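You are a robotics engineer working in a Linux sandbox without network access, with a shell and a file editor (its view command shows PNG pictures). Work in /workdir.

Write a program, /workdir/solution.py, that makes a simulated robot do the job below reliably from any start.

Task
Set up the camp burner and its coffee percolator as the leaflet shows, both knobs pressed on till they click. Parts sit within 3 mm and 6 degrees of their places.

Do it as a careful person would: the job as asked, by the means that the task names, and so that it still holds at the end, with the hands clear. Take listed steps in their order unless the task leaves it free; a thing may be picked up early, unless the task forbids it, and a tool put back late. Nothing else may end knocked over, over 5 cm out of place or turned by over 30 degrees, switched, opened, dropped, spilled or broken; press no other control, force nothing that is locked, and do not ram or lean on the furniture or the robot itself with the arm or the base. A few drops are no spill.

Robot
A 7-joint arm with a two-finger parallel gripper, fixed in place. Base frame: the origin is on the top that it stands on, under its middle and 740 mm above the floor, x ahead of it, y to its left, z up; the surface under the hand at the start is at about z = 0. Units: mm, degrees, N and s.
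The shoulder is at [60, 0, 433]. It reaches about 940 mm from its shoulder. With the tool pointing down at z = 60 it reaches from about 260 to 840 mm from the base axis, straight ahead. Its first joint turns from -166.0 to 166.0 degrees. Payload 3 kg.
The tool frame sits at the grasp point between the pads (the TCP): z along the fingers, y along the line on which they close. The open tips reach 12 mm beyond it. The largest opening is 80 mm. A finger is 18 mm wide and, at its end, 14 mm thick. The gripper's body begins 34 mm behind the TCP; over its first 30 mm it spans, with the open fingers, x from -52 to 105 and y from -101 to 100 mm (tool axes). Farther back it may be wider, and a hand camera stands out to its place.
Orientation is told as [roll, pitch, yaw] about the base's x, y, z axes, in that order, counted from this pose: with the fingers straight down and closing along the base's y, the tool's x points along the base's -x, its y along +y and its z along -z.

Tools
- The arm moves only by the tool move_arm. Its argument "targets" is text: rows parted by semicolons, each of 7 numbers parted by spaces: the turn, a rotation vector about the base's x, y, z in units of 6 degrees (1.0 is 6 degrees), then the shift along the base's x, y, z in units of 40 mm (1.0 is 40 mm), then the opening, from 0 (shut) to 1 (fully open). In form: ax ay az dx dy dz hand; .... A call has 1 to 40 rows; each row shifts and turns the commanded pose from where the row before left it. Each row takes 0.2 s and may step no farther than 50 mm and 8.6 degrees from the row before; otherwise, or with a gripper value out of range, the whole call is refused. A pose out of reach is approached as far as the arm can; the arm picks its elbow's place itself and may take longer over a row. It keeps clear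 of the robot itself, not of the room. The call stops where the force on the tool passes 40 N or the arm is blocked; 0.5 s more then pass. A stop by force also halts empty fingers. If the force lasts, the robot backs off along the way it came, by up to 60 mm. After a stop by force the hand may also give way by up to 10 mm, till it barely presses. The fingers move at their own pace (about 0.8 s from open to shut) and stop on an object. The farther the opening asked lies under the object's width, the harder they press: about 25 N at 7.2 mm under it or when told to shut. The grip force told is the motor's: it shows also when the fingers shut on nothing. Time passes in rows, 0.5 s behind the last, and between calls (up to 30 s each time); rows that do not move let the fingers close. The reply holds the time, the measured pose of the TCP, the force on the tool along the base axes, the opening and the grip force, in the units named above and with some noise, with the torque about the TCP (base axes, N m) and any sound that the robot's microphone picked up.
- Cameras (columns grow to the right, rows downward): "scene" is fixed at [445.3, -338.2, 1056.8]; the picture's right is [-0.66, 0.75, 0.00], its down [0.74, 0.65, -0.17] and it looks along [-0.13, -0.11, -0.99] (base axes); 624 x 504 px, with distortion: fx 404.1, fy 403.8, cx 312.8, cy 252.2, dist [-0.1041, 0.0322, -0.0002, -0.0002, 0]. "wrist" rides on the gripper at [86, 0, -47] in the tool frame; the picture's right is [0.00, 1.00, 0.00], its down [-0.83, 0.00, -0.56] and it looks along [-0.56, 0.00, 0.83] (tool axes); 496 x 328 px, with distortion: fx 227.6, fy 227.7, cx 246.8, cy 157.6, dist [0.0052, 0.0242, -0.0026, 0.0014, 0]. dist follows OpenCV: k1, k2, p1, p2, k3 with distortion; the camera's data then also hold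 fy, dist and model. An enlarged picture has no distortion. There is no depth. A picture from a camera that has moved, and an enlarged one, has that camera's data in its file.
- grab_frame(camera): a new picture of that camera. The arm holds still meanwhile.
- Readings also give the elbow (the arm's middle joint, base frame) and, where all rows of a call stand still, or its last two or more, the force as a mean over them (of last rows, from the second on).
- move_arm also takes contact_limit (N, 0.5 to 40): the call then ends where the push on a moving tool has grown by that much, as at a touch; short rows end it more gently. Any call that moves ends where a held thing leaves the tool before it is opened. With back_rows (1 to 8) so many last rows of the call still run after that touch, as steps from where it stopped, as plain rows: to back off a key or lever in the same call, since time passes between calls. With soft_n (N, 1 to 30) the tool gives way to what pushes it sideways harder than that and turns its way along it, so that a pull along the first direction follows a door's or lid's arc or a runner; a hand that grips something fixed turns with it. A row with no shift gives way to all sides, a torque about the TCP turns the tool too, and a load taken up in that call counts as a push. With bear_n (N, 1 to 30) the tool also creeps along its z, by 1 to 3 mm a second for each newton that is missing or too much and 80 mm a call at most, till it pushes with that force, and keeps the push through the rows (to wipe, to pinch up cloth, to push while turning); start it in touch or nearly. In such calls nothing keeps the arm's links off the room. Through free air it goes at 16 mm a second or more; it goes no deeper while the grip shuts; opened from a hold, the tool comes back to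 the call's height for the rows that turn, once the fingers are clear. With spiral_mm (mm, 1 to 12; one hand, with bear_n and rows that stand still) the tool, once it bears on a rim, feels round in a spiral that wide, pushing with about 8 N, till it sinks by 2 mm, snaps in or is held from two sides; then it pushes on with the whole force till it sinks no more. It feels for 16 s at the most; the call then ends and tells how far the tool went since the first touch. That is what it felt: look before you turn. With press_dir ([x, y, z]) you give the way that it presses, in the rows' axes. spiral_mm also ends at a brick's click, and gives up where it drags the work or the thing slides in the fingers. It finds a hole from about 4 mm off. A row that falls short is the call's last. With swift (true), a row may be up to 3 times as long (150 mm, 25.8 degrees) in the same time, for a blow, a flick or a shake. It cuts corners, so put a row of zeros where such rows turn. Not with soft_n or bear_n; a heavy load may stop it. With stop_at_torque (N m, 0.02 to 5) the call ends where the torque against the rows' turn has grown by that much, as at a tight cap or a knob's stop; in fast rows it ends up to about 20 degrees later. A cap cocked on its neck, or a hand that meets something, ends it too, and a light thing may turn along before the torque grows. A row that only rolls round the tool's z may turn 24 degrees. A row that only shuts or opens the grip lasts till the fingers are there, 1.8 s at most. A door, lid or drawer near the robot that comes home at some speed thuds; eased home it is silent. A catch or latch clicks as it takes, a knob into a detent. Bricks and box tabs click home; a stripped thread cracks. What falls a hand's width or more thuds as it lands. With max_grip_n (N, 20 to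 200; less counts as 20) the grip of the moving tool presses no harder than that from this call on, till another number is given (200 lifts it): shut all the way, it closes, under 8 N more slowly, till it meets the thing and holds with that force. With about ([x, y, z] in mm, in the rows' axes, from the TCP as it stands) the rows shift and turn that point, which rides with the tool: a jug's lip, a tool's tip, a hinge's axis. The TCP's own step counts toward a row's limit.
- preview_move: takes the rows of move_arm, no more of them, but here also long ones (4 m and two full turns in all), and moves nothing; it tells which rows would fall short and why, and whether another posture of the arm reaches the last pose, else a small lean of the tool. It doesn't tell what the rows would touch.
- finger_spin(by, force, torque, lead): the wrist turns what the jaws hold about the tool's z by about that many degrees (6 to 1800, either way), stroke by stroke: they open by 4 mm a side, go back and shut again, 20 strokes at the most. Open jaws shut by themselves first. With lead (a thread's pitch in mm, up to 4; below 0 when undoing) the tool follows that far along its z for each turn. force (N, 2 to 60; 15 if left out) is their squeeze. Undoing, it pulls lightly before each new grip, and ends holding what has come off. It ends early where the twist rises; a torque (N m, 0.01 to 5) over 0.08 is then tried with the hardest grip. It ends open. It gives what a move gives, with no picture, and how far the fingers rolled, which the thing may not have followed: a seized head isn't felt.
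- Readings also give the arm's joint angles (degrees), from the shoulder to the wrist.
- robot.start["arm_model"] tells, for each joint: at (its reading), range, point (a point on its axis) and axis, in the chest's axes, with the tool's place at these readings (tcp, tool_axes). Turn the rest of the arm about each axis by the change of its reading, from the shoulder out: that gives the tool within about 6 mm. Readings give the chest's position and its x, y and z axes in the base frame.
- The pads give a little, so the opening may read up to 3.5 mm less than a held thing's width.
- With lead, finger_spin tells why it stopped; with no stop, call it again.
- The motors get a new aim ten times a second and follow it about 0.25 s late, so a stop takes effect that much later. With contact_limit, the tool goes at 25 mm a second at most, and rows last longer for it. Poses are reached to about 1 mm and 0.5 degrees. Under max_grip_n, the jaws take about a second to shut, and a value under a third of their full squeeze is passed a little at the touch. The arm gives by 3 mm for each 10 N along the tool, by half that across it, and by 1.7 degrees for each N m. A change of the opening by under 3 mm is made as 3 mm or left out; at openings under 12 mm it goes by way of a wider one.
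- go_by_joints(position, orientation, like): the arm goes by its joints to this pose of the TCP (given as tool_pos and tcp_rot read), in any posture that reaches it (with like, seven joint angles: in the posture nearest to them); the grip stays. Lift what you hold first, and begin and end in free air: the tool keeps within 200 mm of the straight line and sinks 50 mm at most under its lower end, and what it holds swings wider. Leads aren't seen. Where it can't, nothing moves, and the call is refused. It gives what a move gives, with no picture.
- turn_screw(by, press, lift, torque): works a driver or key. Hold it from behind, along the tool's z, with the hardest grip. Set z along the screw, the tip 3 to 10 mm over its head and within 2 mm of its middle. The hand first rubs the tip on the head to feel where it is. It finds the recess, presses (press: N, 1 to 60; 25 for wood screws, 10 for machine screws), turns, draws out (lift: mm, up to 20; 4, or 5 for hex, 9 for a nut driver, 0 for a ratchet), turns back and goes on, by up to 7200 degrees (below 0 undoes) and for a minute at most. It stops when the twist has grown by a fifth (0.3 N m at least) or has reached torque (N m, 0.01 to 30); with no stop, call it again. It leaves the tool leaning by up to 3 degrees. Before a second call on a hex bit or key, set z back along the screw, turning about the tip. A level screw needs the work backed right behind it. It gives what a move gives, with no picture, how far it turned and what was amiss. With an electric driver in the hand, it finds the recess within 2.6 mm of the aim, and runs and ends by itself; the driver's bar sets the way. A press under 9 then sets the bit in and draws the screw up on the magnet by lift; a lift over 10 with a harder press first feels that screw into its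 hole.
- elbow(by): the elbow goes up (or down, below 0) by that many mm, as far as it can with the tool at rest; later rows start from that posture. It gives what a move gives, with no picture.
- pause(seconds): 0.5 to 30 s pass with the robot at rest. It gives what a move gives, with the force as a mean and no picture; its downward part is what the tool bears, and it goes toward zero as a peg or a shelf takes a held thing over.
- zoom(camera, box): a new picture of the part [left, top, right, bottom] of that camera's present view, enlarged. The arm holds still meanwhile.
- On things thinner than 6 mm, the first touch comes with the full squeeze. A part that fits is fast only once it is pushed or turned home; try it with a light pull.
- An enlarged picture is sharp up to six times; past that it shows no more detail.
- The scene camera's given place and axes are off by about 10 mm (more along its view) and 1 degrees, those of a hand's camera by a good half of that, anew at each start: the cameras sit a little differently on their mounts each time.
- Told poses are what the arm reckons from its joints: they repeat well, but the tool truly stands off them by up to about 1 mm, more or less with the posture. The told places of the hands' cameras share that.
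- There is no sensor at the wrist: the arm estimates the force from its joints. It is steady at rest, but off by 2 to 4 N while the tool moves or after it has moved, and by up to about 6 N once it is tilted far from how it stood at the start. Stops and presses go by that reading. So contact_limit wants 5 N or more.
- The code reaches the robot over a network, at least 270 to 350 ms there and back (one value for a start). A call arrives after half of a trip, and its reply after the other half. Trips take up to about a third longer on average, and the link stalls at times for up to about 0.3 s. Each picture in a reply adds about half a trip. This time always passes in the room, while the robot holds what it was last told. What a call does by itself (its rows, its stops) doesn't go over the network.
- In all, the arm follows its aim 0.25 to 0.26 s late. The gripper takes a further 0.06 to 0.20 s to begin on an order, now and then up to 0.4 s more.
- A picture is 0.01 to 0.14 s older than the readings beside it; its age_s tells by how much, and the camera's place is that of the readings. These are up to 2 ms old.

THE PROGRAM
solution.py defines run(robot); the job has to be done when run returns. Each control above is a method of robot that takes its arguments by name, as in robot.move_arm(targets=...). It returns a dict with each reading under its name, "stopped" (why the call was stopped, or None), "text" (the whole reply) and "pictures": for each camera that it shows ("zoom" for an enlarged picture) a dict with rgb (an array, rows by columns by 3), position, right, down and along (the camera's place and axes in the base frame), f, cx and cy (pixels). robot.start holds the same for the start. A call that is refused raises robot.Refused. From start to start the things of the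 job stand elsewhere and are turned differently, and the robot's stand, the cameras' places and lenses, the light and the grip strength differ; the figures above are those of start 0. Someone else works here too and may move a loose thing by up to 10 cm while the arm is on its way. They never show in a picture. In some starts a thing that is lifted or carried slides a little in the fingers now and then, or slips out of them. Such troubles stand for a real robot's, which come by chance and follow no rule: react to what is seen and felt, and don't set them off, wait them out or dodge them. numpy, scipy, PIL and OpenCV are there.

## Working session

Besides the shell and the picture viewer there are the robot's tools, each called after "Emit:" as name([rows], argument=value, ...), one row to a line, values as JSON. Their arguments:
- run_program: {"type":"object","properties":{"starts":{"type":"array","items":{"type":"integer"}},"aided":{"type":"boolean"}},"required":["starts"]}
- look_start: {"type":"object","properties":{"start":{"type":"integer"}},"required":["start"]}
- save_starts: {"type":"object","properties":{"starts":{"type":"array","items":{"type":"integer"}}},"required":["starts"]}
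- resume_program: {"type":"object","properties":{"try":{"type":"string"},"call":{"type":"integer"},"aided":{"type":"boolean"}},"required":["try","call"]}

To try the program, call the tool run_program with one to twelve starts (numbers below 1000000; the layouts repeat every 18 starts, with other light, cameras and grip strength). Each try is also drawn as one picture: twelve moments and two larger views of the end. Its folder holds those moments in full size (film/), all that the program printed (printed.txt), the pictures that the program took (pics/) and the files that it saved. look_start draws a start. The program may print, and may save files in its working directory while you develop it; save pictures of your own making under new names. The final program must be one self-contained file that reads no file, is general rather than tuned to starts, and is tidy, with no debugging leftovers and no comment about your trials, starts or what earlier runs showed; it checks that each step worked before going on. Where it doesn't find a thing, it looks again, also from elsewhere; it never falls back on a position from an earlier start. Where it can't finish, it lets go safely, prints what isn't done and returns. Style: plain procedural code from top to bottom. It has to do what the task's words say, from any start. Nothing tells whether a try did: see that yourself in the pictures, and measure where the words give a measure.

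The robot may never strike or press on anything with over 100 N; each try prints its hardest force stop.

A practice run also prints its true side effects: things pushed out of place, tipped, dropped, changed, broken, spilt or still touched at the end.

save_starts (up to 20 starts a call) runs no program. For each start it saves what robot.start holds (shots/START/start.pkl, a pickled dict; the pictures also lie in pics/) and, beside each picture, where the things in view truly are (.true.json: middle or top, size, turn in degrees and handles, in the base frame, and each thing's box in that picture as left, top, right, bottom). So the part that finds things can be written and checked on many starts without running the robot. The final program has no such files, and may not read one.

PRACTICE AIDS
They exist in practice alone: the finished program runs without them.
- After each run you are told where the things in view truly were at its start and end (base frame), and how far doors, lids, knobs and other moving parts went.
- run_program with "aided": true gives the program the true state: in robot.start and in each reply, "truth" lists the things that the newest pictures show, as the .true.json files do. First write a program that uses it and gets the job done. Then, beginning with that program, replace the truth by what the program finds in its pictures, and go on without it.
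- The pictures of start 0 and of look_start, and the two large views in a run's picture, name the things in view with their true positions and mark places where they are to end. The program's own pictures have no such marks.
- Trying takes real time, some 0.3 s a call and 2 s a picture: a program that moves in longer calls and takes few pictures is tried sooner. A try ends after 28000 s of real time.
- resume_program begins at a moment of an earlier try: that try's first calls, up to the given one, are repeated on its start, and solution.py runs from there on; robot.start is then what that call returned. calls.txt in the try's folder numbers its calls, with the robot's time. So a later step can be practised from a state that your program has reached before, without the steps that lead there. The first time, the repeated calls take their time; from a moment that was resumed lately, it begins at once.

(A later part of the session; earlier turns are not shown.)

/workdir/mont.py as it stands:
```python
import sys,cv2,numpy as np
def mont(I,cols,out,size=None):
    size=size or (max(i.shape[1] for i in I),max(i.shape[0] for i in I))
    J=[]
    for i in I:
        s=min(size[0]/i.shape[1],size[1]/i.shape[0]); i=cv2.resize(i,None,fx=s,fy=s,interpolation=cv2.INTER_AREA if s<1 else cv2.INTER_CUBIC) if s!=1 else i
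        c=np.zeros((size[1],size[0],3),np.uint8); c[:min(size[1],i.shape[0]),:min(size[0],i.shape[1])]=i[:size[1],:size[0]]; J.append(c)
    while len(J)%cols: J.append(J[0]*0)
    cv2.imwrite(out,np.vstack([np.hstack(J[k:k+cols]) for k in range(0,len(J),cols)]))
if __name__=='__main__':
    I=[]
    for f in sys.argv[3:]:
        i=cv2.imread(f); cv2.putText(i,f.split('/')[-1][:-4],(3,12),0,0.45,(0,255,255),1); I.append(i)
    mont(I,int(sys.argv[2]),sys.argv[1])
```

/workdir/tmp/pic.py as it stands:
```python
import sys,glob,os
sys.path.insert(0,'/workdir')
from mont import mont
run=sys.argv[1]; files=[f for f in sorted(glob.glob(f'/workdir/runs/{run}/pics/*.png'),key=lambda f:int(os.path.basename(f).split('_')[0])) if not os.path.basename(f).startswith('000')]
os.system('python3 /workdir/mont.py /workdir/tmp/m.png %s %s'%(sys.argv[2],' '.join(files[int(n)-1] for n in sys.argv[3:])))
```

Emit:
run_program(starts=[16,1007,1009,80,81,82,83,84,85,86,87,88])

```text
start 16: the program ran to its end; ended at 1072 s after 493 calls; force stops 0; side effects: none; picture: runs/041_start16/film.png
truly, at the start (base frame, mm): camp burner middle [145.0, -485.0, 24.0], turned 90.0 degrees; burner head middle [118.0, -641.0, 21.0], turned 50.0 degrees; burner cap middle [159.0, -788.0, 16.0], turned -109.0 degrees; pot support middle [283.0, -659.0, 35.0], turned 89.0 degrees; pot support middle [233.0, -658.0, 35.0], turned 89.0 degrees; pot support middle [183.0, -657.0, 35.0], turned 89.0 degrees; coffee pot middle [42.0, -337.0, 68.0], turned 175.0 degrees; pump stem middle [23.0, -808.0, 64.0], turned 157.0 degrees; coffee basket middle [165.0, -156.0, 27.0], turned 90.0 degrees; spreader plate middle [295.0, -162.0, 14.0], turned 148.0 degrees; pot lid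 middle [249.0, -335.0, 19.0], turned 143.0 degrees; gas knob middle [314.0, -690.0, 16.0], turned 4.0 degrees; lid knob middle [218.0, -608.0, 21.0], turned 100.0 degrees; coffee pot board middle [170.0, -248.0, 4.0], turned 90.0 degrees
truly, at the end (base frame, mm): camp burner middle [145.0, -485.0, 24.0], turned 90.0 degrees; pot support middle [149.0, -448.0, 61.0], turned 60.0 degrees; pot support middle [148.0, -523.0, 61.0], turned -60.0 degrees; pot support middle [83.0, -485.0, 61.0], turned -180.0 degrees; coffee pot middle [127.0, -474.0, 138.0], turned 91.0 degrees; pot lid middle [127.0, -486.0, 203.0], turned 21.0 degrees; gas knob middle [217.0, -485.0, 34.0], turned 5.0 degrees; lid knob middle [127.0, -486.0, 215.0], turned 128.0 degrees; percolator leaflet middle [-169.0, -454.0, 133.0], turned 83.0 degrees; burner board middle [182.0, -714.0, 12.0], turned 89.0 degrees; coffee pot board middle [170.0, -248.0, 4.0], turned 90.0 degrees

start 1007: the program ran to its end; ended at 760 s after 378 calls; force stops 0; side effects: none; picture: runs/041_start1007/film.png
truly, at the start (base frame, mm): camp burner middle [158.0, -499.0, 24.0], turned -57.0 degrees; burner head middle [-61.0, -377.0, 23.0], turned -45.0 degrees; burner cap middle [-29.0, -308.0, 16.0], turned 177.0 degrees; pot support middle [-14.0, -439.0, 35.0], turned -45.0 degrees; pot support middle [22.0, -403.0, 35.0], turned -45.0 degrees; pot support middle [57.0, -368.0, 35.0], turned -45.0 degrees; coffee pot middle [359.0, -570.0, 68.0], turned -15.0 degrees; pump stem middle [128.0, -334.0, 68.0], turned 134.0 degrees; coffee basket middle [410.0, -713.0, 27.0], turned -45.0 degrees; spreader plate middle [329.0, -788.0, 14.0], turned 72.0 degrees; pot lid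 middle [200.0, -681.0, 19.0], turned -52.0 degrees; gas knob middle [-72.0, -446.0, 12.0], turned 79.0 degrees; lid knob middle [90.0, -227.0, 21.0], turned -140.0 degrees; burner board middle [16.0, -327.0, 12.0], turned -45.0 degrees; yellow cloth middle [-185.0, -203.0, 19.0], its own corners [[-194.0, -200.0, 1.0], [-119.0, -259.0, 6.0], [-112.0, -245.0, 23.0], [-290.0, -203.0, 1.0]], 29% lying open
truly, at the end (base frame, mm): camp burner middle [158.0, -499.0, 24.0], turned -57.0 degrees; pot support middle [135.0, -469.0, 61.0], turned 153.0 degrees; pot support middle [210.0, -467.0, 61.0], turned 33.0 degrees; coffee pot middle [180.0, -500.0, 138.0], turned -57.0 degrees; pot lid middle [174.0, -491.0, 203.0], turned -94.0 degrees; gas knob middle [98.0, -538.0, 34.0], turned -112.0 degrees; lid knob middle [174.0, -491.0, 215.0], turned 178.0 degrees; burner board middle [17.0, -327.0, 12.0], turned -45.0 degrees; percolator leaflet middle [491.0, -330.0, 133.0], turned -47.0 degrees; coffee pot board middle [341.0, -652.0, 4.0], turned -45.0 degrees

start 1009: the program ran to its end; ended at 854 s after 432 calls; force stops 0; side effects: none; picture: runs/041_start1009/film.png
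truly, at the start (base frame, mm): camp burner middle [506.0, 157.0, 24.0], turned 41.0 degrees; burner head middle [484.0, -18.0, 13.0], turned -148.0 degrees; burner cap middle [177.0, 63.0, 16.0], turned 60.0 degrees; pot support middle [437.0, 3.0, 35.0], turned 45.0 degrees; pot support middle [401.0, 38.0, 35.0], turned 45.0 degrees; pot support middle [366.0, 74.0, 35.0], turned 45.0 degrees; coffee pot middle [461.0, 356.0, 66.0], turned 46.0 degrees; pump stem middle [320.0, 162.0, 68.0], turned 155.0 degrees; coffee basket middle [716.0, 416.0, 27.0], turned 38.0 degrees; spreader plate middle [798.0, 362.0, 14.0], turned 114.0 degrees; pot lid middle [664.0, 234.0, 19.0], turned 111.0 degrees; gas knob middle [231.0, 27.0, 16.0], turned -174.0 degrees; lid knob middle [291.0, -49.0, 21.0], turned 22.0 degrees; percolator leaflet middle [236.0, 415.0, 133.0], turned 35.0 degrees; coffee pot board middle [646.0, 356.0, 4.0], turned 38.0 degrees; burner board middle [325.0, 33.0, 12.0], turned 45.0 degrees
truly, at the end (base frame, mm): camp burner middle [506.0, 157.0, 24.0], turned 41.0 degrees; pot support middle [538.0, 179.0, 61.0], turned 12.0 degrees; pot support middle [481.0, 129.0, 61.0], turned -109.0 degrees; pot support middle [466.0, 203.0, 61.0], turned 132.0 degrees; coffee pot middle [503.0, 178.0, 138.0], turned 42.0 degrees; pot lid middle [494.0, 170.0, 203.0], turned 167.0 degrees; gas knob middle [554.0, 103.0, 34.0], turned 153.0 degrees; lid knob middle [494.0, 170.0, 215.0], turned 108.0 degrees; burner board middle [325.0, 33.0, 12.0], turned 45.0 degrees; percolator leaflet middle [236.0, 415.0, 133.0], turned 35.0 degrees; coffee pot board middle [646.0, 356.0, 4.0], turned 38.0 degrees

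start 80: the program ran to its end; ended at 753 s after 404 calls; force stops 1, the hardest at 40 N; side effects: none; picture: runs/041_start80/film.png
truly, at the start (base frame, mm): camp burner middle [145.0, -485.0, 24.0], turned 90.0 degrees; burner head middle [290.0, -583.0, 13.0], turned -171.0 degrees; burner cap middle [24.0, -798.0, 13.0], turned -47.0 degrees; pot support middle [275.0, -651.0, 35.0], turned 87.0 degrees; pot support middle [225.0, -649.0, 35.0], turned 87.0 degrees; pot support middle [175.0, -646.0, 35.0], turned 87.0 degrees; coffee pot middle [86.0, -325.0, 68.0], turned 156.0 degrees; pump stem middle [162.0, -707.0, 68.0], turned -160.0 degrees; coffee basket middle [177.0, -156.0, 27.0], turned 89.0 degrees; spreader plate middle [299.0, -139.0, 14.0], turned -3.0 degrees; pot lid middle [287.0, -315.0, 19.0], turned 117.0 degrees; gas knob middle [100.0, -806.0, 16.0], turned 17.0 degrees; lid knob middle [188.0, -807.0, 21.0], turned 25.0 degrees; percolator leaflet middle [-149.0, -585.0, 133.0], turned 89.0 degrees
truly, at the end (base frame, mm): camp burner middle [145.0, -485.0, 24.0], turned 90.0 degrees; pot support middle [149.0, -448.0, 61.0], turned 60.0 degrees; pot support middle [148.0, -523.0, 61.0], turned -60.0 degrees; pot support middle [83.0, -486.0, 61.0], turned 180.0 degrees; coffee pot middle [127.0, -474.0, 138.0], turned 90.0 degrees; pot lid middle [127.0, -484.0, 204.0], turned 176.0 degrees; gas knob middle [217.0, -485.0, 34.0], turned -57.0 degrees; lid knob middle [127.0, -485.0, 216.0], turned -168.0 degrees; percolator leaflet middle [-149.0, -585.0, 133.0], turned 89.0 degrees; burner board middle [173.0, -704.0, 12.0], turned 87.0 degrees; coffee pot board middle [181.0, -248.0, 4.0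], turned 89.0 degrees

start 81: the program ran to its end; ended at 707 s after 351 calls; force stops 0; side effects: none; picture: runs/041_start81/film.png
truly, at the start (base frame, mm): camp burner middle [199.0, -480.0, 24.0], turned 88.0 degrees; burner head middle [123.0, -719.0, 21.0], turned 3.0 degrees; burner cap middle [75.0, -800.0, 13.0], turned -27.0 degrees; pot support middle [320.0, -650.0, 35.0], turned 90.0 degrees; pot support middle [270.0, -650.0, 35.0], turned 90.0 degrees; pot support middle [220.0, -650.0, 35.0], turned 90.0 degrees; coffee pot middle [150.0, -293.0, 68.0], turned 120.0 degrees; pump stem middle [94.0, -633.0, 68.0], turned -150.0 degrees; coffee basket middle [215.0, -156.0, 27.0], turned 90.0 degrees; spreader plate middle [311.0, -143.0, 14.0], turned -101.0 degrees; pot lid middle [341.0, -315.0, 19.0], turned 141.0 degrees; gas knob middle [266.0, -799.0, 16.0], turned 69.0 degrees; lid knob middle [221.0, -595.0, 21.0], turned -24.0 degrees; coffee pot board middle [220.0, -248.0, 4.0], turned 90.0 degrees
truly, at the end (base frame, mm): camp burner middle [199.0, -480.0, 24.0], turned 88.0 degrees; pot support middle [203.0, -442.0, 61.0], turned 58.0 degrees; pot support middle [201.0, -518.0, 61.0], turned -62.0 degrees; pot support middle [138.0, -477.0, 61.0], turned 178.0 degrees; coffee pot middle [182.0, -468.0, 138.0], turned 86.0 degrees; pot lid middle [182.0, -479.0, 203.0], turned -86.0 degrees; gas knob middle [271.0, -482.0, 34.0], turned -42.0 degrees; lid knob middle [182.0, -479.0, 215.0], turned 153.0 degrees; percolator leaflet middle [-119.0, -488.0, 133.0], turned 87.0 degrees; burner board middle [220.0, -707.0, 12.0], turned 90.0 degrees; coffee pot board middle [220.0, -248.0, 4.0],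 turned 90.0 degrees

start 82: the program ran to its end; ended at 758 s after 377 calls; force stops 0; side effects: none; picture: runs/041_start82/film.png
truly, at the start (base frame, mm): camp burner middle [189.0, -497.0, 24.0], turned 91.0 degrees; burner head middle [341.0, -737.0, 22.0], turned 147.0 degrees; burner cap middle [197.0, -732.0, 16.0], turned -72.0 degrees; pot support middle [320.0, -662.0, 35.0], turned 87.0 degrees; pot support middle [270.0, -659.0, 35.0], turned 87.0 degrees; pot support middle [220.0, -657.0, 35.0], turned 87.0 degrees; coffee pot middle [128.0, -293.0, 68.0], turned 112.0 degrees; pump stem middle [136.0, -645.0, 68.0], turned 87.0 degrees; coffee basket middle [212.0, -166.0, 27.0], turned 82.0 degrees; spreader plate middle [340.0, -165.0, 14.0], turned -7.0 degrees; pot lid middle [300.0, -334.0, 19.0], turned -152.0 degrees; gas knob middle [180.0, -808.0, 16.0], turned -146.0 degrees; lid knob middle [117.0, -761.0, 21.0], turned -141.0 degrees; percolator leaflet middle [-124.0, -480.0, 133.0], turned 103.0 degrees; burner board middle [217.0, -714.0, 12.0], turned 87.0 degrees; coffee pot board middle [204.0, -258.0, 4.0], turned 82.0 degrees
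truly, at the end (base frame, mm): camp burner middle [189.0, -497.0, 24.0], turned 91.0 degrees; pot support middle [192.0, -460.0, 61.0], turned 60.0 degrees; pot support middle [194.0, -535.0, 61.0], turned -59.0 degrees; pot support middle [128.0, -498.0, 61.0], turned -179.0 degrees; coffee pot middle [171.0, -487.0, 138.0], turned 91.0 degrees; pot lid middle [171.0, -498.0, 203.0], turned -31.0 degrees; gas knob middle [261.0, -496.0, 34.0], turned 139.0 degrees; lid knob middle [171.0, -498.0, 215.0], turned -8.0 degrees; burner board middle [217.0, -714.0, 12.0], turned 87.0 degrees; percolator leaflet middle [-124.0, -480.0, 133.0], turned 103.0 degrees; coffee pot board middle [204.0, -258.0, 4.0], turned 82.0 degrees

start 83: the program ran to its end; ended at 701 s after 365 calls; force stops 0; side effects: none; picture: runs/041_start83/film.png
truly, at the start (base frame, mm): camp burner middle [150.0, -481.0, 24.0], turned 93.0 degrees; burner head middle [74.0, -640.0, 21.0], turned 128.0 degrees; burner cap middle [46.0, -743.0, 16.0], turned 61.0 degrees; pot support middle [255.0, -640.0, 35.0], turned 98.0 degrees; pot support middle [205.0, -646.0, 35.0], turned 98.0 degrees; pot support middle [155.0, -653.0, 35.0], turned 98.0 degrees; coffee pot middle [100.0, -293.0, 68.0], turned 120.0 degrees; pump stem middle [158.0, -777.0, 68.0], turned 98.0 degrees; coffee basket middle [165.0, -156.0, 27.0], turned 90.0 degrees; spreader plate middle [272.0, -120.0, 14.0], turned 102.0 degrees; pot lid middle [245.0, -308.0, 19.0], turned 90.0 degrees; gas knob middle [288.0, -652.0, 16.0], turned -89.0 degrees; lid knob middle [223.0, -781.0, 21.0], turned 88.0 degrees; coffee pot board middle [170.0, -248.0, 4.0], turned 90.0 degrees; percolator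 leaflet middle [-139.0, -364.0, 133.0], turned 90.0 degrees; burner board middle [163.0, -710.0, 12.0], turned 98.0 degrees
truly, at the end (base frame, mm): camp burner middle [150.0, -481.0, 24.0], turned 93.0 degrees; burner head middle [131.0, -481.0, 48.0], turned -139.0 degrees; pot support middle [152.0, -443.0, 61.0], turned 63.0 degrees; pot support middle [156.0, -518.0, 61.0], turned -57.0 degrees; pot support middle [88.0, -484.0, 61.0], turned -177.0 degrees; coffee pot middle [132.0, -470.0, 138.0], turned 93.0 degrees; pot lid middle [132.0, -482.0, 203.0], turned 63.0 degrees; gas knob middle [222.0, -477.0, 34.0], turned 94.0 degrees; lid knob middle [132.0, -482.0, 215.0], turned 76.0 degrees; burner board middle [163.0, -710.0, 12.0], turned 98.0 degrees; percolator leaflet middle [-139.0, -364.0, 133.0], turned 90.0 degrees; coffee pot board middle [170.0, -248.0, 4.0], turned 90.0 degrees

start 84: the program ran to its end; ended at 796 s after 406 calls; force stops 0; side effects: none; picture: runs/041_start84/film.png
truly, at the start (base frame, mm): camp burner middle [162.0, -493.0, 24.0], turned -50.0 degrees; burner head middle [109.0, -308.0, 21.0], turned 135.0 degrees; burner cap middle [-131.0, -339.0, 16.0], turned -62.0 degrees; pot support middle [-16.0, -438.0, 35.0], turned -47.0 degrees; pot support middle [21.0, -404.0, 35.0], turned -47.0 degrees; pot support middle [57.0, -370.0, 35.0], turned -47.0 degrees; coffee pot middle [364.0, -576.0, 68.0], turned -13.0 degrees; pump stem middle [56.0, -243.0, 68.0], turned 16.0 degrees; coffee basket middle [420.0, -717.0, 27.0], turned -43.0 degrees; spreader plate middle [303.0, -758.0, 14.0], turned 12.0 degrees; pot lid middle [231.0, -653.0, 19.0], turned -142.0 degrees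; gas knob middle [-72.0, -305.0, 16.0], turned 172.0 degrees; lid knob middle [6.0, -191.0, 21.0], turned -35.0 degrees; burner board middle [18.0, -328.0, 12.0], turned -47.0 degrees; yellow cloth middle [-185.0, -203.0, 19.0], its own corners [[-194.0, -200.0, 1.0], [-119.0, -259.0, 6.0], [-112.0, -245.0, 23.0], [-290.0, -203.0, 1.0]], 29% lying open
truly, at the end (base frame, mm): camp burner middle [162.0, -493.0, 24.0], turned -50.0 degrees; pot support middle [136.0, -466.0, 61.0], turned 160.0 degrees; pot support middle [209.0, -453.0, 61.0], turned 40.0 degrees; coffee pot middle [183.0, -490.0, 138.0], turned -50.0 degrees; pot lid middle [176.0, -482.0, 203.0], turned 171.0 degrees; gas knob middle [107.0, -539.0, 34.0], turned 166.0 degrees; lid knob middle [176.0, -482.0, 215.0], turned -28.0 degrees; burner board middle [19.0, -328.0, 12.0], turned -47.0 degrees; percolator leaflet middle [423.0, -266.0, 133.0], turned -34.0 degrees; coffee pot board middle [350.0, -658.0, 4.0], turned -43.0 degrees

start 85: the program ran to its end; ended at 714 s after 381 calls; force stops 0; side effects: none; picture: runs/041_start85/film.png
truly, at the start (base frame, mm): camp burner middle [479.0, -178.0, 24.0], turned -179.0 degrees; burner head middle [175.0, -314.0, 22.0], turned -123.0 degrees; burner cap middle [164.0, -224.0, 16.0], turned -76.0 degrees; pot support middle [281.0, -337.0, 35.0], turned -8.0 degrees; pot support middle [287.0, -288.0, 35.0], turned -8.0 degrees; pot support middle [294.0, -238.0, 35.0], turned -8.0 degrees; coffee pot middle [657.0, -150.0, 68.0], turned 30.0 degrees; pump stem middle [324.0, -116.0, 68.0], turned -134.0 degrees; coffee basket middle [794.0, -215.0, 27.0], turned 0.0 degrees; spreader plate middle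 [803.0, -345.0, 14.0], turned -163.0 degrees; pot lid middle [642.0, -295.0, 19.0], turned 0.0 degrees; gas knob middle [174.0, -89.0, 16.0], turned -45.0 degrees; lid knob middle [247.0, -152.0, 21.0], turned -76.0 degrees; percolator leaflet middle [508.0, 75.0, 133.0], turned 3.0 degrees
truly, at the end (base frame, mm): camp burner middle [479.0, -178.0, 24.0], turned -179.0 degrees; pot support middle [517.0, -174.0, 61.0], turned 31.0 degrees; pot support middle [480.0, -240.0, 61.0], turned -89.0 degrees; coffee pot middle [469.0, -197.0, 138.0], turned -180.0 degrees; pot lid middle [480.0, -196.0, 203.0], turned -30.0 degrees; gas knob middle [478.0, -106.0, 34.0], turned 1.0 degrees; lid knob middle [480.0, -196.0, 215.0], turned -61.0 degrees; coffee pot board middle [702.0, -220.0, 4.0], turned 0.0 degrees; percolator leaflet middle [508.0, 75.0, 133.0], turned 3.0 degrees; burner board middle [237.0, -230.0, 12.0], turned -8.0 degrees

start 86: the program ran to its end; ended at 821 s after 337 calls; force stops 0; side effects: none; picture: runs/041_start86/film.png
truly, at the start (base frame, mm): camp burner middle [461.0, -215.0, 24.0], turned 6.0 degrees; burner head middle [206.0, -298.0, 23.0], turned -3.0 degrees; burner cap middle [141.0, -198.0, 16.0], turned -125.0 degrees; pot support middle [283.0, -312.0, 35.0], turned -3.0 degrees; pot support middle [286.0, -262.0, 35.0], turned -3.0 degrees; pot support middle [288.0, -212.0, 35.0], turned -3.0 degrees; coffee pot middle [663.0, -139.0, 68.0], turned 26.0 degrees; pump stem middle [293.0, -83.0, 68.0], turned 163.0 degrees; coffee basket middle [795.0, -214.0, 27.0], turned -4.0 degrees; spreader plate middle [760.0, -327.0, 14.0], turned 153.0 degrees; pot lid middle [638.0, -283.0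, 19.0], turned -4.0 degrees; gas knob middle [229.0, -75.0, 16.0], turned -20.0 degrees; lid knob middle [224.0, -163.0, 21.0], turned 33.0 degrees; yellow cloth middle [13.0, -274.0, 19.0], its own corners [[4.0, -279.0, 1.0], [99.0, -268.0, 6.0], [94.0, -253.0, 23.0], [-61.0, -348.0, 1.0]], 29% lying open; burner board middle [231.0, -209.0, 12.0], turned -3.0 degrees
truly, at the end (base frame, mm): camp burner middle [461.0, -215.0, 24.0], turned 6.0 degrees; pot support middle [499.0, -215.0, 61.0], turned -24.0 degrees; pot support middle [424.0, -222.0, 61.0], turned -144.0 degrees; pot support middle [455.0, -154.0, 61.0], turned 96.0 degrees; coffee pot middle [471.0, -196.0, 138.0], turned 5.0 degrees; pump stem middle [585.0, 17.0, 14.0], turned 81.0 degrees; coffee basket middle [795.0, -214.0, 27.0], turned -4.0 degrees; spreader plate middle [760.0, -327.0, 14.0], turned 153.0 degrees; pot lid middle [638.0, -283.0, 19.0], turned -4.0 degrees; gas knob middle [468.0, -286.0, 34.0], turned -105.0 degrees; lid knob middle [225.0, -163.0, 21.0], turned 33.0 degrees; percolator leaflet middle [505.0, 140.0, 133.0], turned 3.0 degrees; coffee pot board middle [703.0, -213.0, 4.0], turned -4.0 degrees
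Not done: pump stem, basket, spreader plate, lid, lid knob

start 87: the program ran to its end; ended at 898 s after 426 calls; force stops 0; side effects: none; picture: runs/041_start87/film.png
truly, at the start (base frame, mm): camp burner middle [487.0, -193.0, 24.0], turned 130.0 degrees; burner head middle [801.0, -303.0, 21.0], turned 124.0 degrees; burner cap middle [568.0, -297.0, 16.0], turned -79.0 degrees; pot support middle [713.0, -219.0, 35.0], turned 131.0 degrees; pot support middle [675.0, -251.0, 35.0], turned 131.0 degrees; pot support middle [637.0, -284.0, 35.0], turned 131.0 degrees; coffee pot middle [289.0, -121.0, 68.0], turned 166.0 degrees; pump stem middle [578.0, -461.0, 64.0], turned -60.0 degrees; coffee basket middle [237.0, 22.0, 27.0], turned 136.0 degrees; pot lid middle [436.0, -2.0, 19.0], turned 94.0 degrees; gas knob middle [742.0, -410.0, 16.0], turned -129.0 degrees; lid knob middle [514.0, -361.0, 19.0], turned -149.0 degrees; coffee pot board middle [306.0, -39.0, 4.0], turned 136.0 degrees
truly, at the end (base frame, mm): camp burner middle [487.0, -193.0, 24.0], turned 130.0 degrees; pot support middle [467.0, -162.0, 61.0], turned 100.0 degrees; pot support middle [514.0, -221.0, 61.0], turned -20.0 degrees; pot support middle [441.0, -233.0, 61.0], turned -140.0 degrees; coffee pot middle [467.0, -196.0, 138.0], turned 130.0 degrees; pot lid middle [475.0, -204.0, 203.0], turned -122.0 degrees; gas knob middle [543.0, -147.0, 34.0], turned 120.0 degrees; lid knob middle [475.0, -204.0, 215.0], turned -60.0 degrees; percolator leaflet middle [309.0, -471.0, 133.0], turned 130.0 degrees; burner board middle [675.0, -328.0, 12.0], turned 131.0 degrees; coffee pot board middle [306.0, -39.0, 4.0], turned 136.0 degrees

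start 88: the program ran to its end; ended at 1362 s after 564 calls; force stops 0; side effects: none; picture: runs/041_start88/film.png
truly, at the start (base frame, mm): camp burner middle [145.0, -485.0, 24.0], turned 90.0 degrees; burner head middle [118.0, -641.0, 21.0], turned 50.0 degrees; burner cap middle [159.0, -788.0, 16.0], turned -109.0 degrees; pot support middle [283.0, -659.0, 35.0], turned 89.0 degrees; pot support middle [233.0, -658.0, 35.0], turned 89.0 degrees; pot support middle [183.0, -657.0, 35.0], turned 89.0 degrees; coffee pot middle [42.0, -337.0, 68.0], turned 175.0 degrees; pump stem middle [23.0, -808.0, 64.0], turned 157.0 degrees; coffee basket middle [165.0, -156.0, 27.0], turned 90.0 degrees; spreader plate middle [295.0, -162.0, 14.0], turned 148.0 degrees; pot lid middle [249.0, -335.0, 19.0], turned 143.0 degrees; gas knob middle [314.0, -690.0, 16.0], turned 4.0 degrees; lid knob middle [218.0, -608.0, 21.0], turned 100.0 degrees; coffee pot board middle [170.0, -248.0, 4.0], turned 90.0 degrees
truly, at the end (base frame, mm): camp burner middle [145.0, -485.0, 24.0], turned 90.0 degrees; pot support middle [149.0, -447.0, 61.0], turned 60.0 degrees; pot support middle [149.0, -523.0, 61.0], turned -60.0 degrees; pot support middle [83.0, -486.0, 61.0], turned 180.0 degrees; coffee pot middle [128.0, -474.0, 138.0], turned 90.0 degrees; spreader plate middle [127.0, -485.0, 191.0], turned 88.0 degrees; pot lid middle [132.0, -516.0, 208.0], turned -70.0 degrees; gas knob middle [217.0, -485.0, 34.0], turned 4.0 degrees; lid knob middle [132.0, -518.0, 220.0], turned 99.0 degrees
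Not done: the pot isn't seen in the middle of the burner with its lid on.
```

```bash
cd /workdir; cat lg; grep -n "hold lid " runs/041_start88/log.txt | head -3; awk '/hold lid /{f=1} f' runs/041_start88/log.txt | grep -v "travel\|zoom for" | cut -c1-210 | head -120
```

```text
#!/usr/bin/env python3
"""lg RUN [from s] [to s] [all] : compact log; by default only the unusual lines"""
import sys,re
run=sys.argv[1]; a=float(sys.argv[2]) if len(sys.argv)>2 else 0; b=float(sys.argv[3]) if len(sys.argv)>3 else 1e9; full=len(sys.argv)>4
def nums(s): return [float(x) for x in re.findall(r'-?\d+\.?\d*',s)]
def vec(s,i=0): return nums(re.findall(r'\[(.*?)\]',s)[i])
n=0
for l in open(f'/workdir/runs/{run}/log.txt'):
    m=re.match(r'\s*([\d.]+)\s+\d+ (c\d+ p\d+) (.*)',l)
    if not m: print(l.rstrip()[:150]); continue
    t,s=float(m[1]),m[3].strip()
    if not a<=t<=b: continue
    s=re.sub(r'stops so far: \d+, the hardest at \d+ N ?','',s)
    w=s.split()[0]
    if w=='<':
        rest=re.sub(r'^< \w+ \[.*?\] \[.*?\] [\d.]+ ?','',s)
        if not rest or (not full and re.fullmatch(r'(heard: snap )?row \d+: touch',rest)): continue
    elif not full:
        if w in('TRUTH','zoom','shut','lifted','entry','pressed','burner','leaflet','mount'): continue
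        if w=='travel' and 'None' not in s or w=='any': continue
        if w=='seen' and not('WRONG' in s and nums(s.split('err')[0])[-1]>.5): continue
        if w=='look' and nums(s.split(' err')[0].split(' at ')[0])[-1]>.5 and 'WRONG' not in s and ('err' not in s or max(map(abs,vec(s)))<2.7): continue
        if w=='hold' and nums(s.split('cost')[1])[0]<7: continue
        if w=='down' and max(map(abs,vec(s)))<1.5: continue
        if w=='in':
            q=nums(s.split(' q ')[1])
            if q[0]>.55 and q[1]<q[0]+.12 and ('err' not in s or max(map(abs,vec(s,2)))<2.2): continue
        if w=='target' and nums(s.split(' q ')[1])[0]>.6 and max(map(abs,vec(s)))<1.3: continue
        if w=='sunk' and max(map(abs,vec(s)))<2.1: continue
        if w=='check' and nums(s.split(' q ')[1])[0]>.55 and max(map(abs,vec(s)))<2.2: continue
        if w in('side','before','handle','drawing','END'): continue
        if w=='POT' and max(map(abs,vec(s)))<1.5: continue
        if w=='look' and s.split()[1]=='support' and nums(s.split(' at ')[0].split(' err')[0])[-1]>.33: continue
    s=re.sub(r'\s+',' ',s); s=re.sub(r'(?<!\d)0\.(\d)',r'.\1',s); s=re.sub(r'-?(?<![\d.])0\.(?!\d)','0',s).replace('[ ','[').replace(' ]',']')
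    s=s.replace('; the commanded pose is now the measured one','')
    print('%.0f'%t,m[2],s[:170]); n+=1
    if n>(70 if full else 60): print('...'); break
227: 662.4 1108 c336 p97 hold lid cost 3.3 (0, 0, 20) of 142 
242: 706.9 1170 c360 p103 hold lid knob cost 4.7 (20, 0, 18) of 7 
 662.4 1108 c336 p97 hold lid cost 3.3 (0, 0, 20) of 142 
 670.0 1114 c340 p98 look lid 0.90 at [ 249. -335.    8.] tilt 0
 676.4 1118 c343 p98 down [-0.6 -0.  -0.4 -0.2  0.3 -0.2]
 677.8 1120 c344 p98 shut 24.9
 680.2 1124 c345 p98 lifted 24.9
 690.4 1143 c348 p99 in hand lid q 0.91 0.91 [ 0.3  0.4  0.2 -0.1 -0.1  0. ] [ 0.3  0.4  0.2 -0.1 -0.   0. ] at [ 127. -486.  231.] tilt 0
 690.4 1144 c349 p100 target pot q 0.77 [-0.7 -1.   0.2 -0.2  0.1  0.1]
 696.1 1151 c352 p100 entry [-0.3 -0.2 -0.4  0.  -0.1 -0.1]
 698.0 1156 c353 p100   < move_arm [127.6, -487.1, 214.5] [0.2, -0.3, 0.2] 24.9 row 4: touch
 698.0 1156 c353 p100 sunk [ 0.2  0.  -0.6 -0.6  0.2 -0.1] [ 0.2 -0.3  0.2] 24.9 False
 702.6 1164 c356 p101 check lid q 0.85 0 [ 0.1  0.1 -0.2 -0.1 -0.2  0. ] at [ 127. -487.  192.] tilt 0
 706.9 1168 c360 p103 look lid knob 0.81 at [ 218. -608.    8.] tilt 0
 706.9 1170 c360 p103 hold lid knob cost 4.7 (20, 0, 18) of 7 
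 720.9 1180 c364 p104 look lid knob 0.74 at [ 219. -608.    8.] tilt 0
 726.8 1184 c367 p104 down [-0.6 -0.4 -0.2 -0.   0.2  0.3]
 728.6 1186 c368 p104 shut 34.5
 731.1 1190 c369 p104 lifted 34.5
 738.4 1205 c372 p105 in hand lid knob q 0.57 0.59 [ 0.1  0.2 -0.   0.1 -0.1  0. ] [ 0.4  0.2 -1.4 -0.2 -8.9 -0.1] at [ 128. -487.  244.] tilt 0
 738.4 1206 c373 p106 target lid q 0.85 [ 0.4  0.1 -0.3 -0.  -0.   0. ]
 744.0 1214 c376 p106 entry [ 0.2 -0.2 -0.3 -0.1 -0.1  0.1]
 746.2 1222 c377 p106   < move_arm [127.7, -488.2, 218.6] [1.0, -0.6, 0.1] 34.5 row 5: touch
 746.2 1222 c377 p106 sunk [ 0.4 -0.9  1.   0.3  0.1  0.1] [ 1.  -0.6  0.1] 34.5 False
 750.2 1229 c380 p107 check lid knob q 0.62 0 [ 0.  -0.6  0.4  0.1  0.1 -0. ] at [ 128. -487.  202.] tilt 0
 757.9 1237 c384 p107   < move_arm [127.7, -486.9, 240.4] [-1.1, -0.7, -0.7] 0.0 heard: snap row 5: touch
 757.9 1237 c384 p107 pressed 12 [ 0.1 -0.2  0.6 -0.   0.3  0.3] [-1.1 -0.7 -0.7] True
 762.3 1241 c387 p108 check lid knob q 0.62 0 [ 0.  -1.2  0.3  0.   0.1 -0. ] at [ 127. -488.  202.] tilt 0
 767.7 1245 c390 p109 side q 0.81 0.82 [ 0.1  2.5 -0.3  0.2 -0.1  0.1]
 774.3 1250 c393 p110 side q 0.92 0.81 [-0.4  2.5 -0.2  0.2 -0.1  0.2]
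 781.2 1257 c396 p111 side q 0.82 0.87 [-0.2  1.2 -0.3  0.2 -0.1  0.6]
 781.2 1257 c396 p111 POT OFF [-0.1  2.1 -0.2  0.2 -0.1  0.3] at [ 127. -488.   78.] tilt 0 at [ 127. -485.   -0.] tilt 0
 781.2 1257 c396 p111 handle [2.1 5.  inf]
 794.4 1268 c401 p112 before 0.70 [-0.3 -0.1 -0.   0.  -0.  -0.2]
 801.7 1293 c406 p113 drawing 0.71 [-0.3  0.6 -0.  -0.  -0.  -0. ] [ 0.9 -0.3  1. ]
 807.4 1314 c410 p114 drawing 0.74 [-0.7 -0.3 -0.   0.  -0.   0.1] [ 0.9 -0.3  1.6]
 813.2 1337 c414 p115 drawing 0.67 [-0.  -0.3 -0.1 -0.  -0.   0.1] [-0.3 -1.9  1.1]
 823.0 1347 c419 p116 side q 0.84 0.81 [-0.3 -0.2 -0.   0.  -0.   0.2]
 829.6 1352 c422 p117 side q 0.93 0.79 [-1.   0.1  0.   0.  -0.   0. ]
 836.7 1357 c425 p118 side q 0.78 0.77 [-0.7 -1.4 -0.1  0.   0.  -0.2]
 836.7 1357 c425 p118 POT OFF [-0.7 -0.5 -0.   0.   0.   0. ] at [ 128. -485.   78.] tilt 0 at [ 127. -485.   -0.] tilt 0
 836.7 1358 c426 p119 check knobbed lid q 0.19 0 [-0.8  3.3  0.1 -0.   0.1  0. ] at [ 127. -482.  192.] tilt 0
 847.5 1365 c429 p120 check knobbed lid q 0.22 0 [-0.8 -2.7  0.  -0.  -0.  -0. ] at [ 127. -488.  192.] tilt 0
 854.4 1370 c432 p121 check knobbed lid q 0.27 0 [-0.  -1.9 -0.   0.   0.   0. ] at [ 128. -487.  192.] tilt 0
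 861.3 1376 c435 p122 check knobbed lid q 0.23 0 [ 0.9 -2.7 -0.  -0.   0.1  0. ] at [ 129. -488.  192.] tilt 0
 871.2 1383 c438 p123 side q 0.87 0.78 [-0.6 -0.1 -0.1  0.  -0.   0.1]
 877.8 1389 c441 p124 side q 0.92 0.79 [-0.9 -0.1 -0.   0.  -0.   0.1]
 884.7 1394 c444 p125 side q 0.81 0.76 [-0.8 -1.2 -0.1  0.   0.   0. ]
 884.7 1395 c445 p126 check knobbed lid q 0.18 0 [-0.7  3.3  0.2 -0.1  0.1  0. ] at [ 128. -482.  192.] tilt 0
 895.5 1402 c448 p127 check knobbed lid q 0.20 0 [ 1.8 -2.8  0.   0.1 -0.  -0. ] at [ 130. -488.  192.] tilt 0
 902.4 1407 c451 p128 check knobbed lid q 0.28 0 [ 0.1 -1.9 -0.  -0.1 -0.   0. ] at [ 128. -487.  192.] tilt 0
 909.4 1412 c454 p129 check knobbed lid q 0.23 0 [ 1.  -2.6 -0.   0.   0.1  0. ] at [ 129. -488.  192.] tilt 0
 909.4 1412 c454 p129 LOSE knobbed lid [ 128. -485.  210.]
 941.6 1456 c466 p133   any way 28:0.24/-35 40:0.22/-46 69:0.20/-66 130:0.21/-76 151:0.18/-113 172:0.19/-117
 941.6 1456 c466 p133 located knobbed lid 0.24 [ 128. -485.  210.] at [ 126. -485.  179.] tilt 28
1193.4 1748 c530 p155   any way 19:0.00/-26 47:0.00/-12 88:0.00/-6 124:0.00/-17 130:0.16/-22 167:0.13/-22
1193.4 1759 c531 p156   any way 28:0.23/-8 38:0.00/-12 88:0.28/-4 120:0.00/-21 130:0.00/-31 162:0.13/-25
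1193.4 1770 c532 p157   any way 25:0.21/-12 30:0.00/-19 102:0.00/-59 105:0.00/-74 152:0.16/-23 164:0.16/-25
1241.9 1806 c539 p160   any way 29:0.15/-18 47:0.00/-37 84:0.00/-35 120:0.19/-18 134:0.12/-5 172:0.09/-12
1257.9 1830 c543 p162   any way 28:0.38/9 37:0.00/-36 101:0.00/-11 126:0.25/-8 144:0.30/0 161:0.23/-10
1293.6 1874 c552 p165   any way 30:0.03/-347 65:0.00/-221 98:0.05/-351 117:0.00/-271 130:0.02/-491 163:0.02/-468
1293.6 1874 c552 p165 located knobbed lid 0.00 [ 111. -620.   27.] at [  98. -615.   32.] tilt 65
1347.6 1939 c562 p169   any way 32:0.29/-1 47:0.00/-23 91:0.00/-21 126:0.00/-24 132:0.00/-22 167:0.10/-23
1361.6 1946 c564 p170 END
```

```bash
cd /workdir && awk '/hold pump stem/{f=1} f' runs/041_start86/log.txt | grep -v "travel" | cut -c1-210 | head -60
```

```text
 110.0  274 c42 p23 hold pump stem cost 3.6 (30, 0, 22) of 86 
 118.9  285 c46 p24 look pump stem 0.92 at [293. -83.   8.] tilt 0
 127.0  291 c49 p24 down [ 0.4  0.   0.1  0.2 -0.1 -0.2]
 128.6  292 c50 p24 shut 6.2
 131.1  297 c51 p24 lifted 6.2
 131.1  297 c51 p24 put down pump stem [503. -23.   0.] 0.8336034085022637 lean 0 low 0
 140.7  313 c55 p24   < move_arm [505.3, -22.6, 113.5] [0.5, -0.2, 1.5] 6.2 row 7: touch
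 148.7  324 c61 p26 look pump stem 0.95 at [503. -22.  -0.] tilt 0
 157.5  332 c65 p28 look gas knob 0.88 at [230. -76.   7.] tilt 0
 157.5  334 c65 p28 hold gas knob cost 4.4 (30, 0, 0) of 34 
 165.4  341 c69 p29 look gas knob 0.87 at [230. -76.   7.] tilt 0
 171.8  345 c72 p29 down [-0.2  0.5  0.3 -0.   0.  -0.2]
 173.3  347 c73 p29 shut 26.9
 175.9  351 c74 p29 lifted 26.9
 183.0  363 c77 p30 in hand gas knob q 0.89 0.90 [ 0.4 -0.1 -0.1  0.2 -0.1  0.1] [ 0.6 -0.2 -0.1  0.3  0.   0.2] at [ 468. -287.   66.] tilt 0
 183.0  364 c78 p31 target burner q 0.93 [-0.3 -0.1 -0.1 -0.  -0.   0. ]
 189.0  371 c81 p31 entry [ 0.6  0.2 -0.1  0.2  0.1 -0. ]
 191.0  374 c82 p31   < move_arm [468.8, -289.1, 43.5] [-0.2, 1.3, 4.3] 26.9 row 4: touch
 191.0  374 c82 p31 sunk [ 0.8 -0.2  1.1  0.2 -0.   0. ] [-0.2  1.3  4.3] 26.9 False
 195.2  378 c85 p32 check gas knob q 0.87 0 [ 0.6  0.1  0.6  0.1 -0.1 -0. ] at [ 468. -287.   27.] tilt 0
 203.5  385 c89 p32   < move_arm [467.4, -287.2, 55.6] [0.2, 0.6, 0.0] 0.0 row 4: touch
 203.5  385 c89 p32 pressed 12 [-0.3 -0.3  1.7  0.2  0.  -0.1] [0.2 0.6 0. ] False
 206.6  388 c91 p32   < move_arm [467.4, -287.1, 54.3] [1.5, 1.4, 0.2] 0.0 heard: snap row 3: touch
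 206.6  388 c91 p32 pressed 20 [-0.3 -0.2  0.4  0.2  0.   0.4] [1.5 1.4 0.2] True
 211.0  393 c94 p33 check gas knob q 0.88 0 [ 0.9 -0.1  0.1  0.2 -0.1 -0. ] at [ 469. -287.   26.] tilt 0
 217.5  400 c98 p35 look burner head 0.88 at [ 207. -298.    9.] tilt 0
 217.5  401 c98 p35 hold burner head cost 3.0 (0, 0, 15) of 108 
 225.5  408 c102 p36 look burner head 0.81 at [ 206. -298.   10.] tilt 0
 231.7  411 c105 p36 down [ 0.3  0.8 -0.3  0.3 -0.1 -0.2]
 233.7  416 c106 p36 shut 46.8
 236.2  421 c107 p36 lifted 46.8
 244.2  438 c110 p37 in hand burner head q 0.25 0.90 [-0.1 -0.  -0.5  0.1 -0.5  0. ] [ 0.  -0.1  4.4 -0.2 -0.2 -0. ] at [ 460. -197.   78.] tilt 0
 244.2  440 c111 p38 target burner q 0.94 [ 0.4  0.3  0.1  0.   0.  -0. ]
 250.0  448 c114 p38 entry [-0.3  0.4 -0.1  0.1 -0.2  0.1]
 252.1  452 c115 p38   < move_arm [460.0, -197.5, 66.5] [0.7, 0.5, 1.8] 46.2 row 5: touch
 252.1  452 c115 p38 sunk [-0.2 -0.4  0.1 -0.3 -0.2  0.1] [0.7 0.5 1.8] 46.2 False
 256.3  457 c118 p39 check burner head q 0.92 0 [ 0.1 -0.5  0.1  0.1 -0.1 -0. ] at [ 460. -198.   35.] tilt 0
 263.1  464 c122 p41 look burner cap 0.91 at [ 141. -198.    8.] tilt 0
 263.1  465 c122 p41 hold burner cap cost 4.3 (20, 0, 22) of 43 
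 270.2  471 c126 p42 look burner cap 0.99 at [ 141. -198.    8.] tilt 0
 276.3  475 c129 p42 down [ 0.4  0.3  0.4  0.1  0.1 -0. ]
 278.1  477 c130 p42 shut 49.0
 280.6  481 c131 p42 lifted 49.0
 289.0  494 c134 p43 in hand burner cap q 0.97 0.97 [ 0.1 -0.2 -0.1  0.  -0.2  0. ] [ 0.2 -0.2 -0.1  0.  -0.2  0. ] at [ 459. -198.   91.] tilt 0
 289.0  496 c135 p44 target burner head q 0.87 [-0.1 -0.6 -0.1 -0.  -0.  -0. ]
 295.1  504 c138 p44 entry [ 1.   0.1 -0.1  0.1  0.  -0.3]
 296.9  507 c139 p44   < move_arm [461.4, -197.8, 71.2] [0.0, 0.2, 2.3] 49.0 row 3: touch
 296.9  507 c139 p44 sunk [ 0.1  0.4  0.3 -0.3 -0.   0.3] [0.  0.2 2.3] 49.0 False
 301.1  513 c142 p45 check burner cap q 0.90 0 [ 0.1  0.5  0.2 -0.  -0.1  0. ] at [ 460. -197.   55.] tilt 0
 306.6  519 c146 p47 look support 1 0.56 at [ 296. -213.    8.] tilt 0
 306.6  520 c146 p47 hold support 1 cost 2.5 (0, 0, 0) of 12 
 313.4  526 c150 p48 look support 1 0.63 at [ 296. -212.    8.] tilt 0
 319.8  530 c153 p48 down [-0.2 -0.4 -0.4 -0.1  0.1  0. ]
 321.1  532 c154 p48 shut 3.9
 323.6  539 c155 p48 lifted 3.9
 330.3  558 c158 p49 in hand support 1 q 0.66 0.70 [ 0.1 -0.1  0.2 -0.1 -0.1  0.1] [-1.9  0.   0.6 -0.2 -1.5  0.3] at [ 455. -145.   77.] tilt 0
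 330.3  560 c159 p50 target burner q 0.96 [-0.2  0.1  0.  -0.1  0.   0.1]
 336.1  574 c162 p50 entry [-0.  -0.3 -0.2 -0.1 -0.1 -0. ]
 338.1  579 c163 p50   < move_arm [453.8, -146.4, 78.9] [1.6, 1.1, 1.8] 3.9 row 5: touch
 338.1  579 c163 p50 sunk [-0.9 -0.3 -0.1 -0.2 -0.  -0.1] [1.6 1.1 1.8] 3.9 False
```

```bash
cd /workdir && ./lg 041_start86 440 | cut -c1-200; python3 tmp/pic.py 041_start88 4 108 109 110 111 112 113 114 115 116 117 118 119
```

```text
505 c252 p72 < move_arm [503.8, -23.4, 185.1] [2.7, .5, .3] .0 row 3: the held thing left the tool
505 c252 p72 put down pump stem [503. -22. 0] .8333468158961796 lean 0 low -0
505 c252 p72 LOST pump stem
505 c252 p72 LOSE pump stem [503. -23. 68.]
553 c266 p78 located pump stem .64 [503. -23. 68.] at [502. -22. 1.] tilt 0
592 c280 p81 < move_arm [502.3, -22.4, 255.5] [1.2, -.1, -1.0] .0 heard: thud row 7: the held thing left the tool
592 c280 p81 put down pump stem [502. -22. 0] .8333464047583952 lean 0 low -0
592 c280 p81 LOST pump stem
592 c280 p81 LOSE pump stem [503. -22. 68.]
640 c293 p86 located pump stem .20 [503. -22. 68.] at [518. 2. 31.] tilt 37
712 c307 p92 located pump stem .00 [644. 45. 22.] at [598. 62. -22.] tilt 67
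783 c322 p99 located pump stem .63 [583. 13. 21.] at [528. 3. 25.] tilt 99
```

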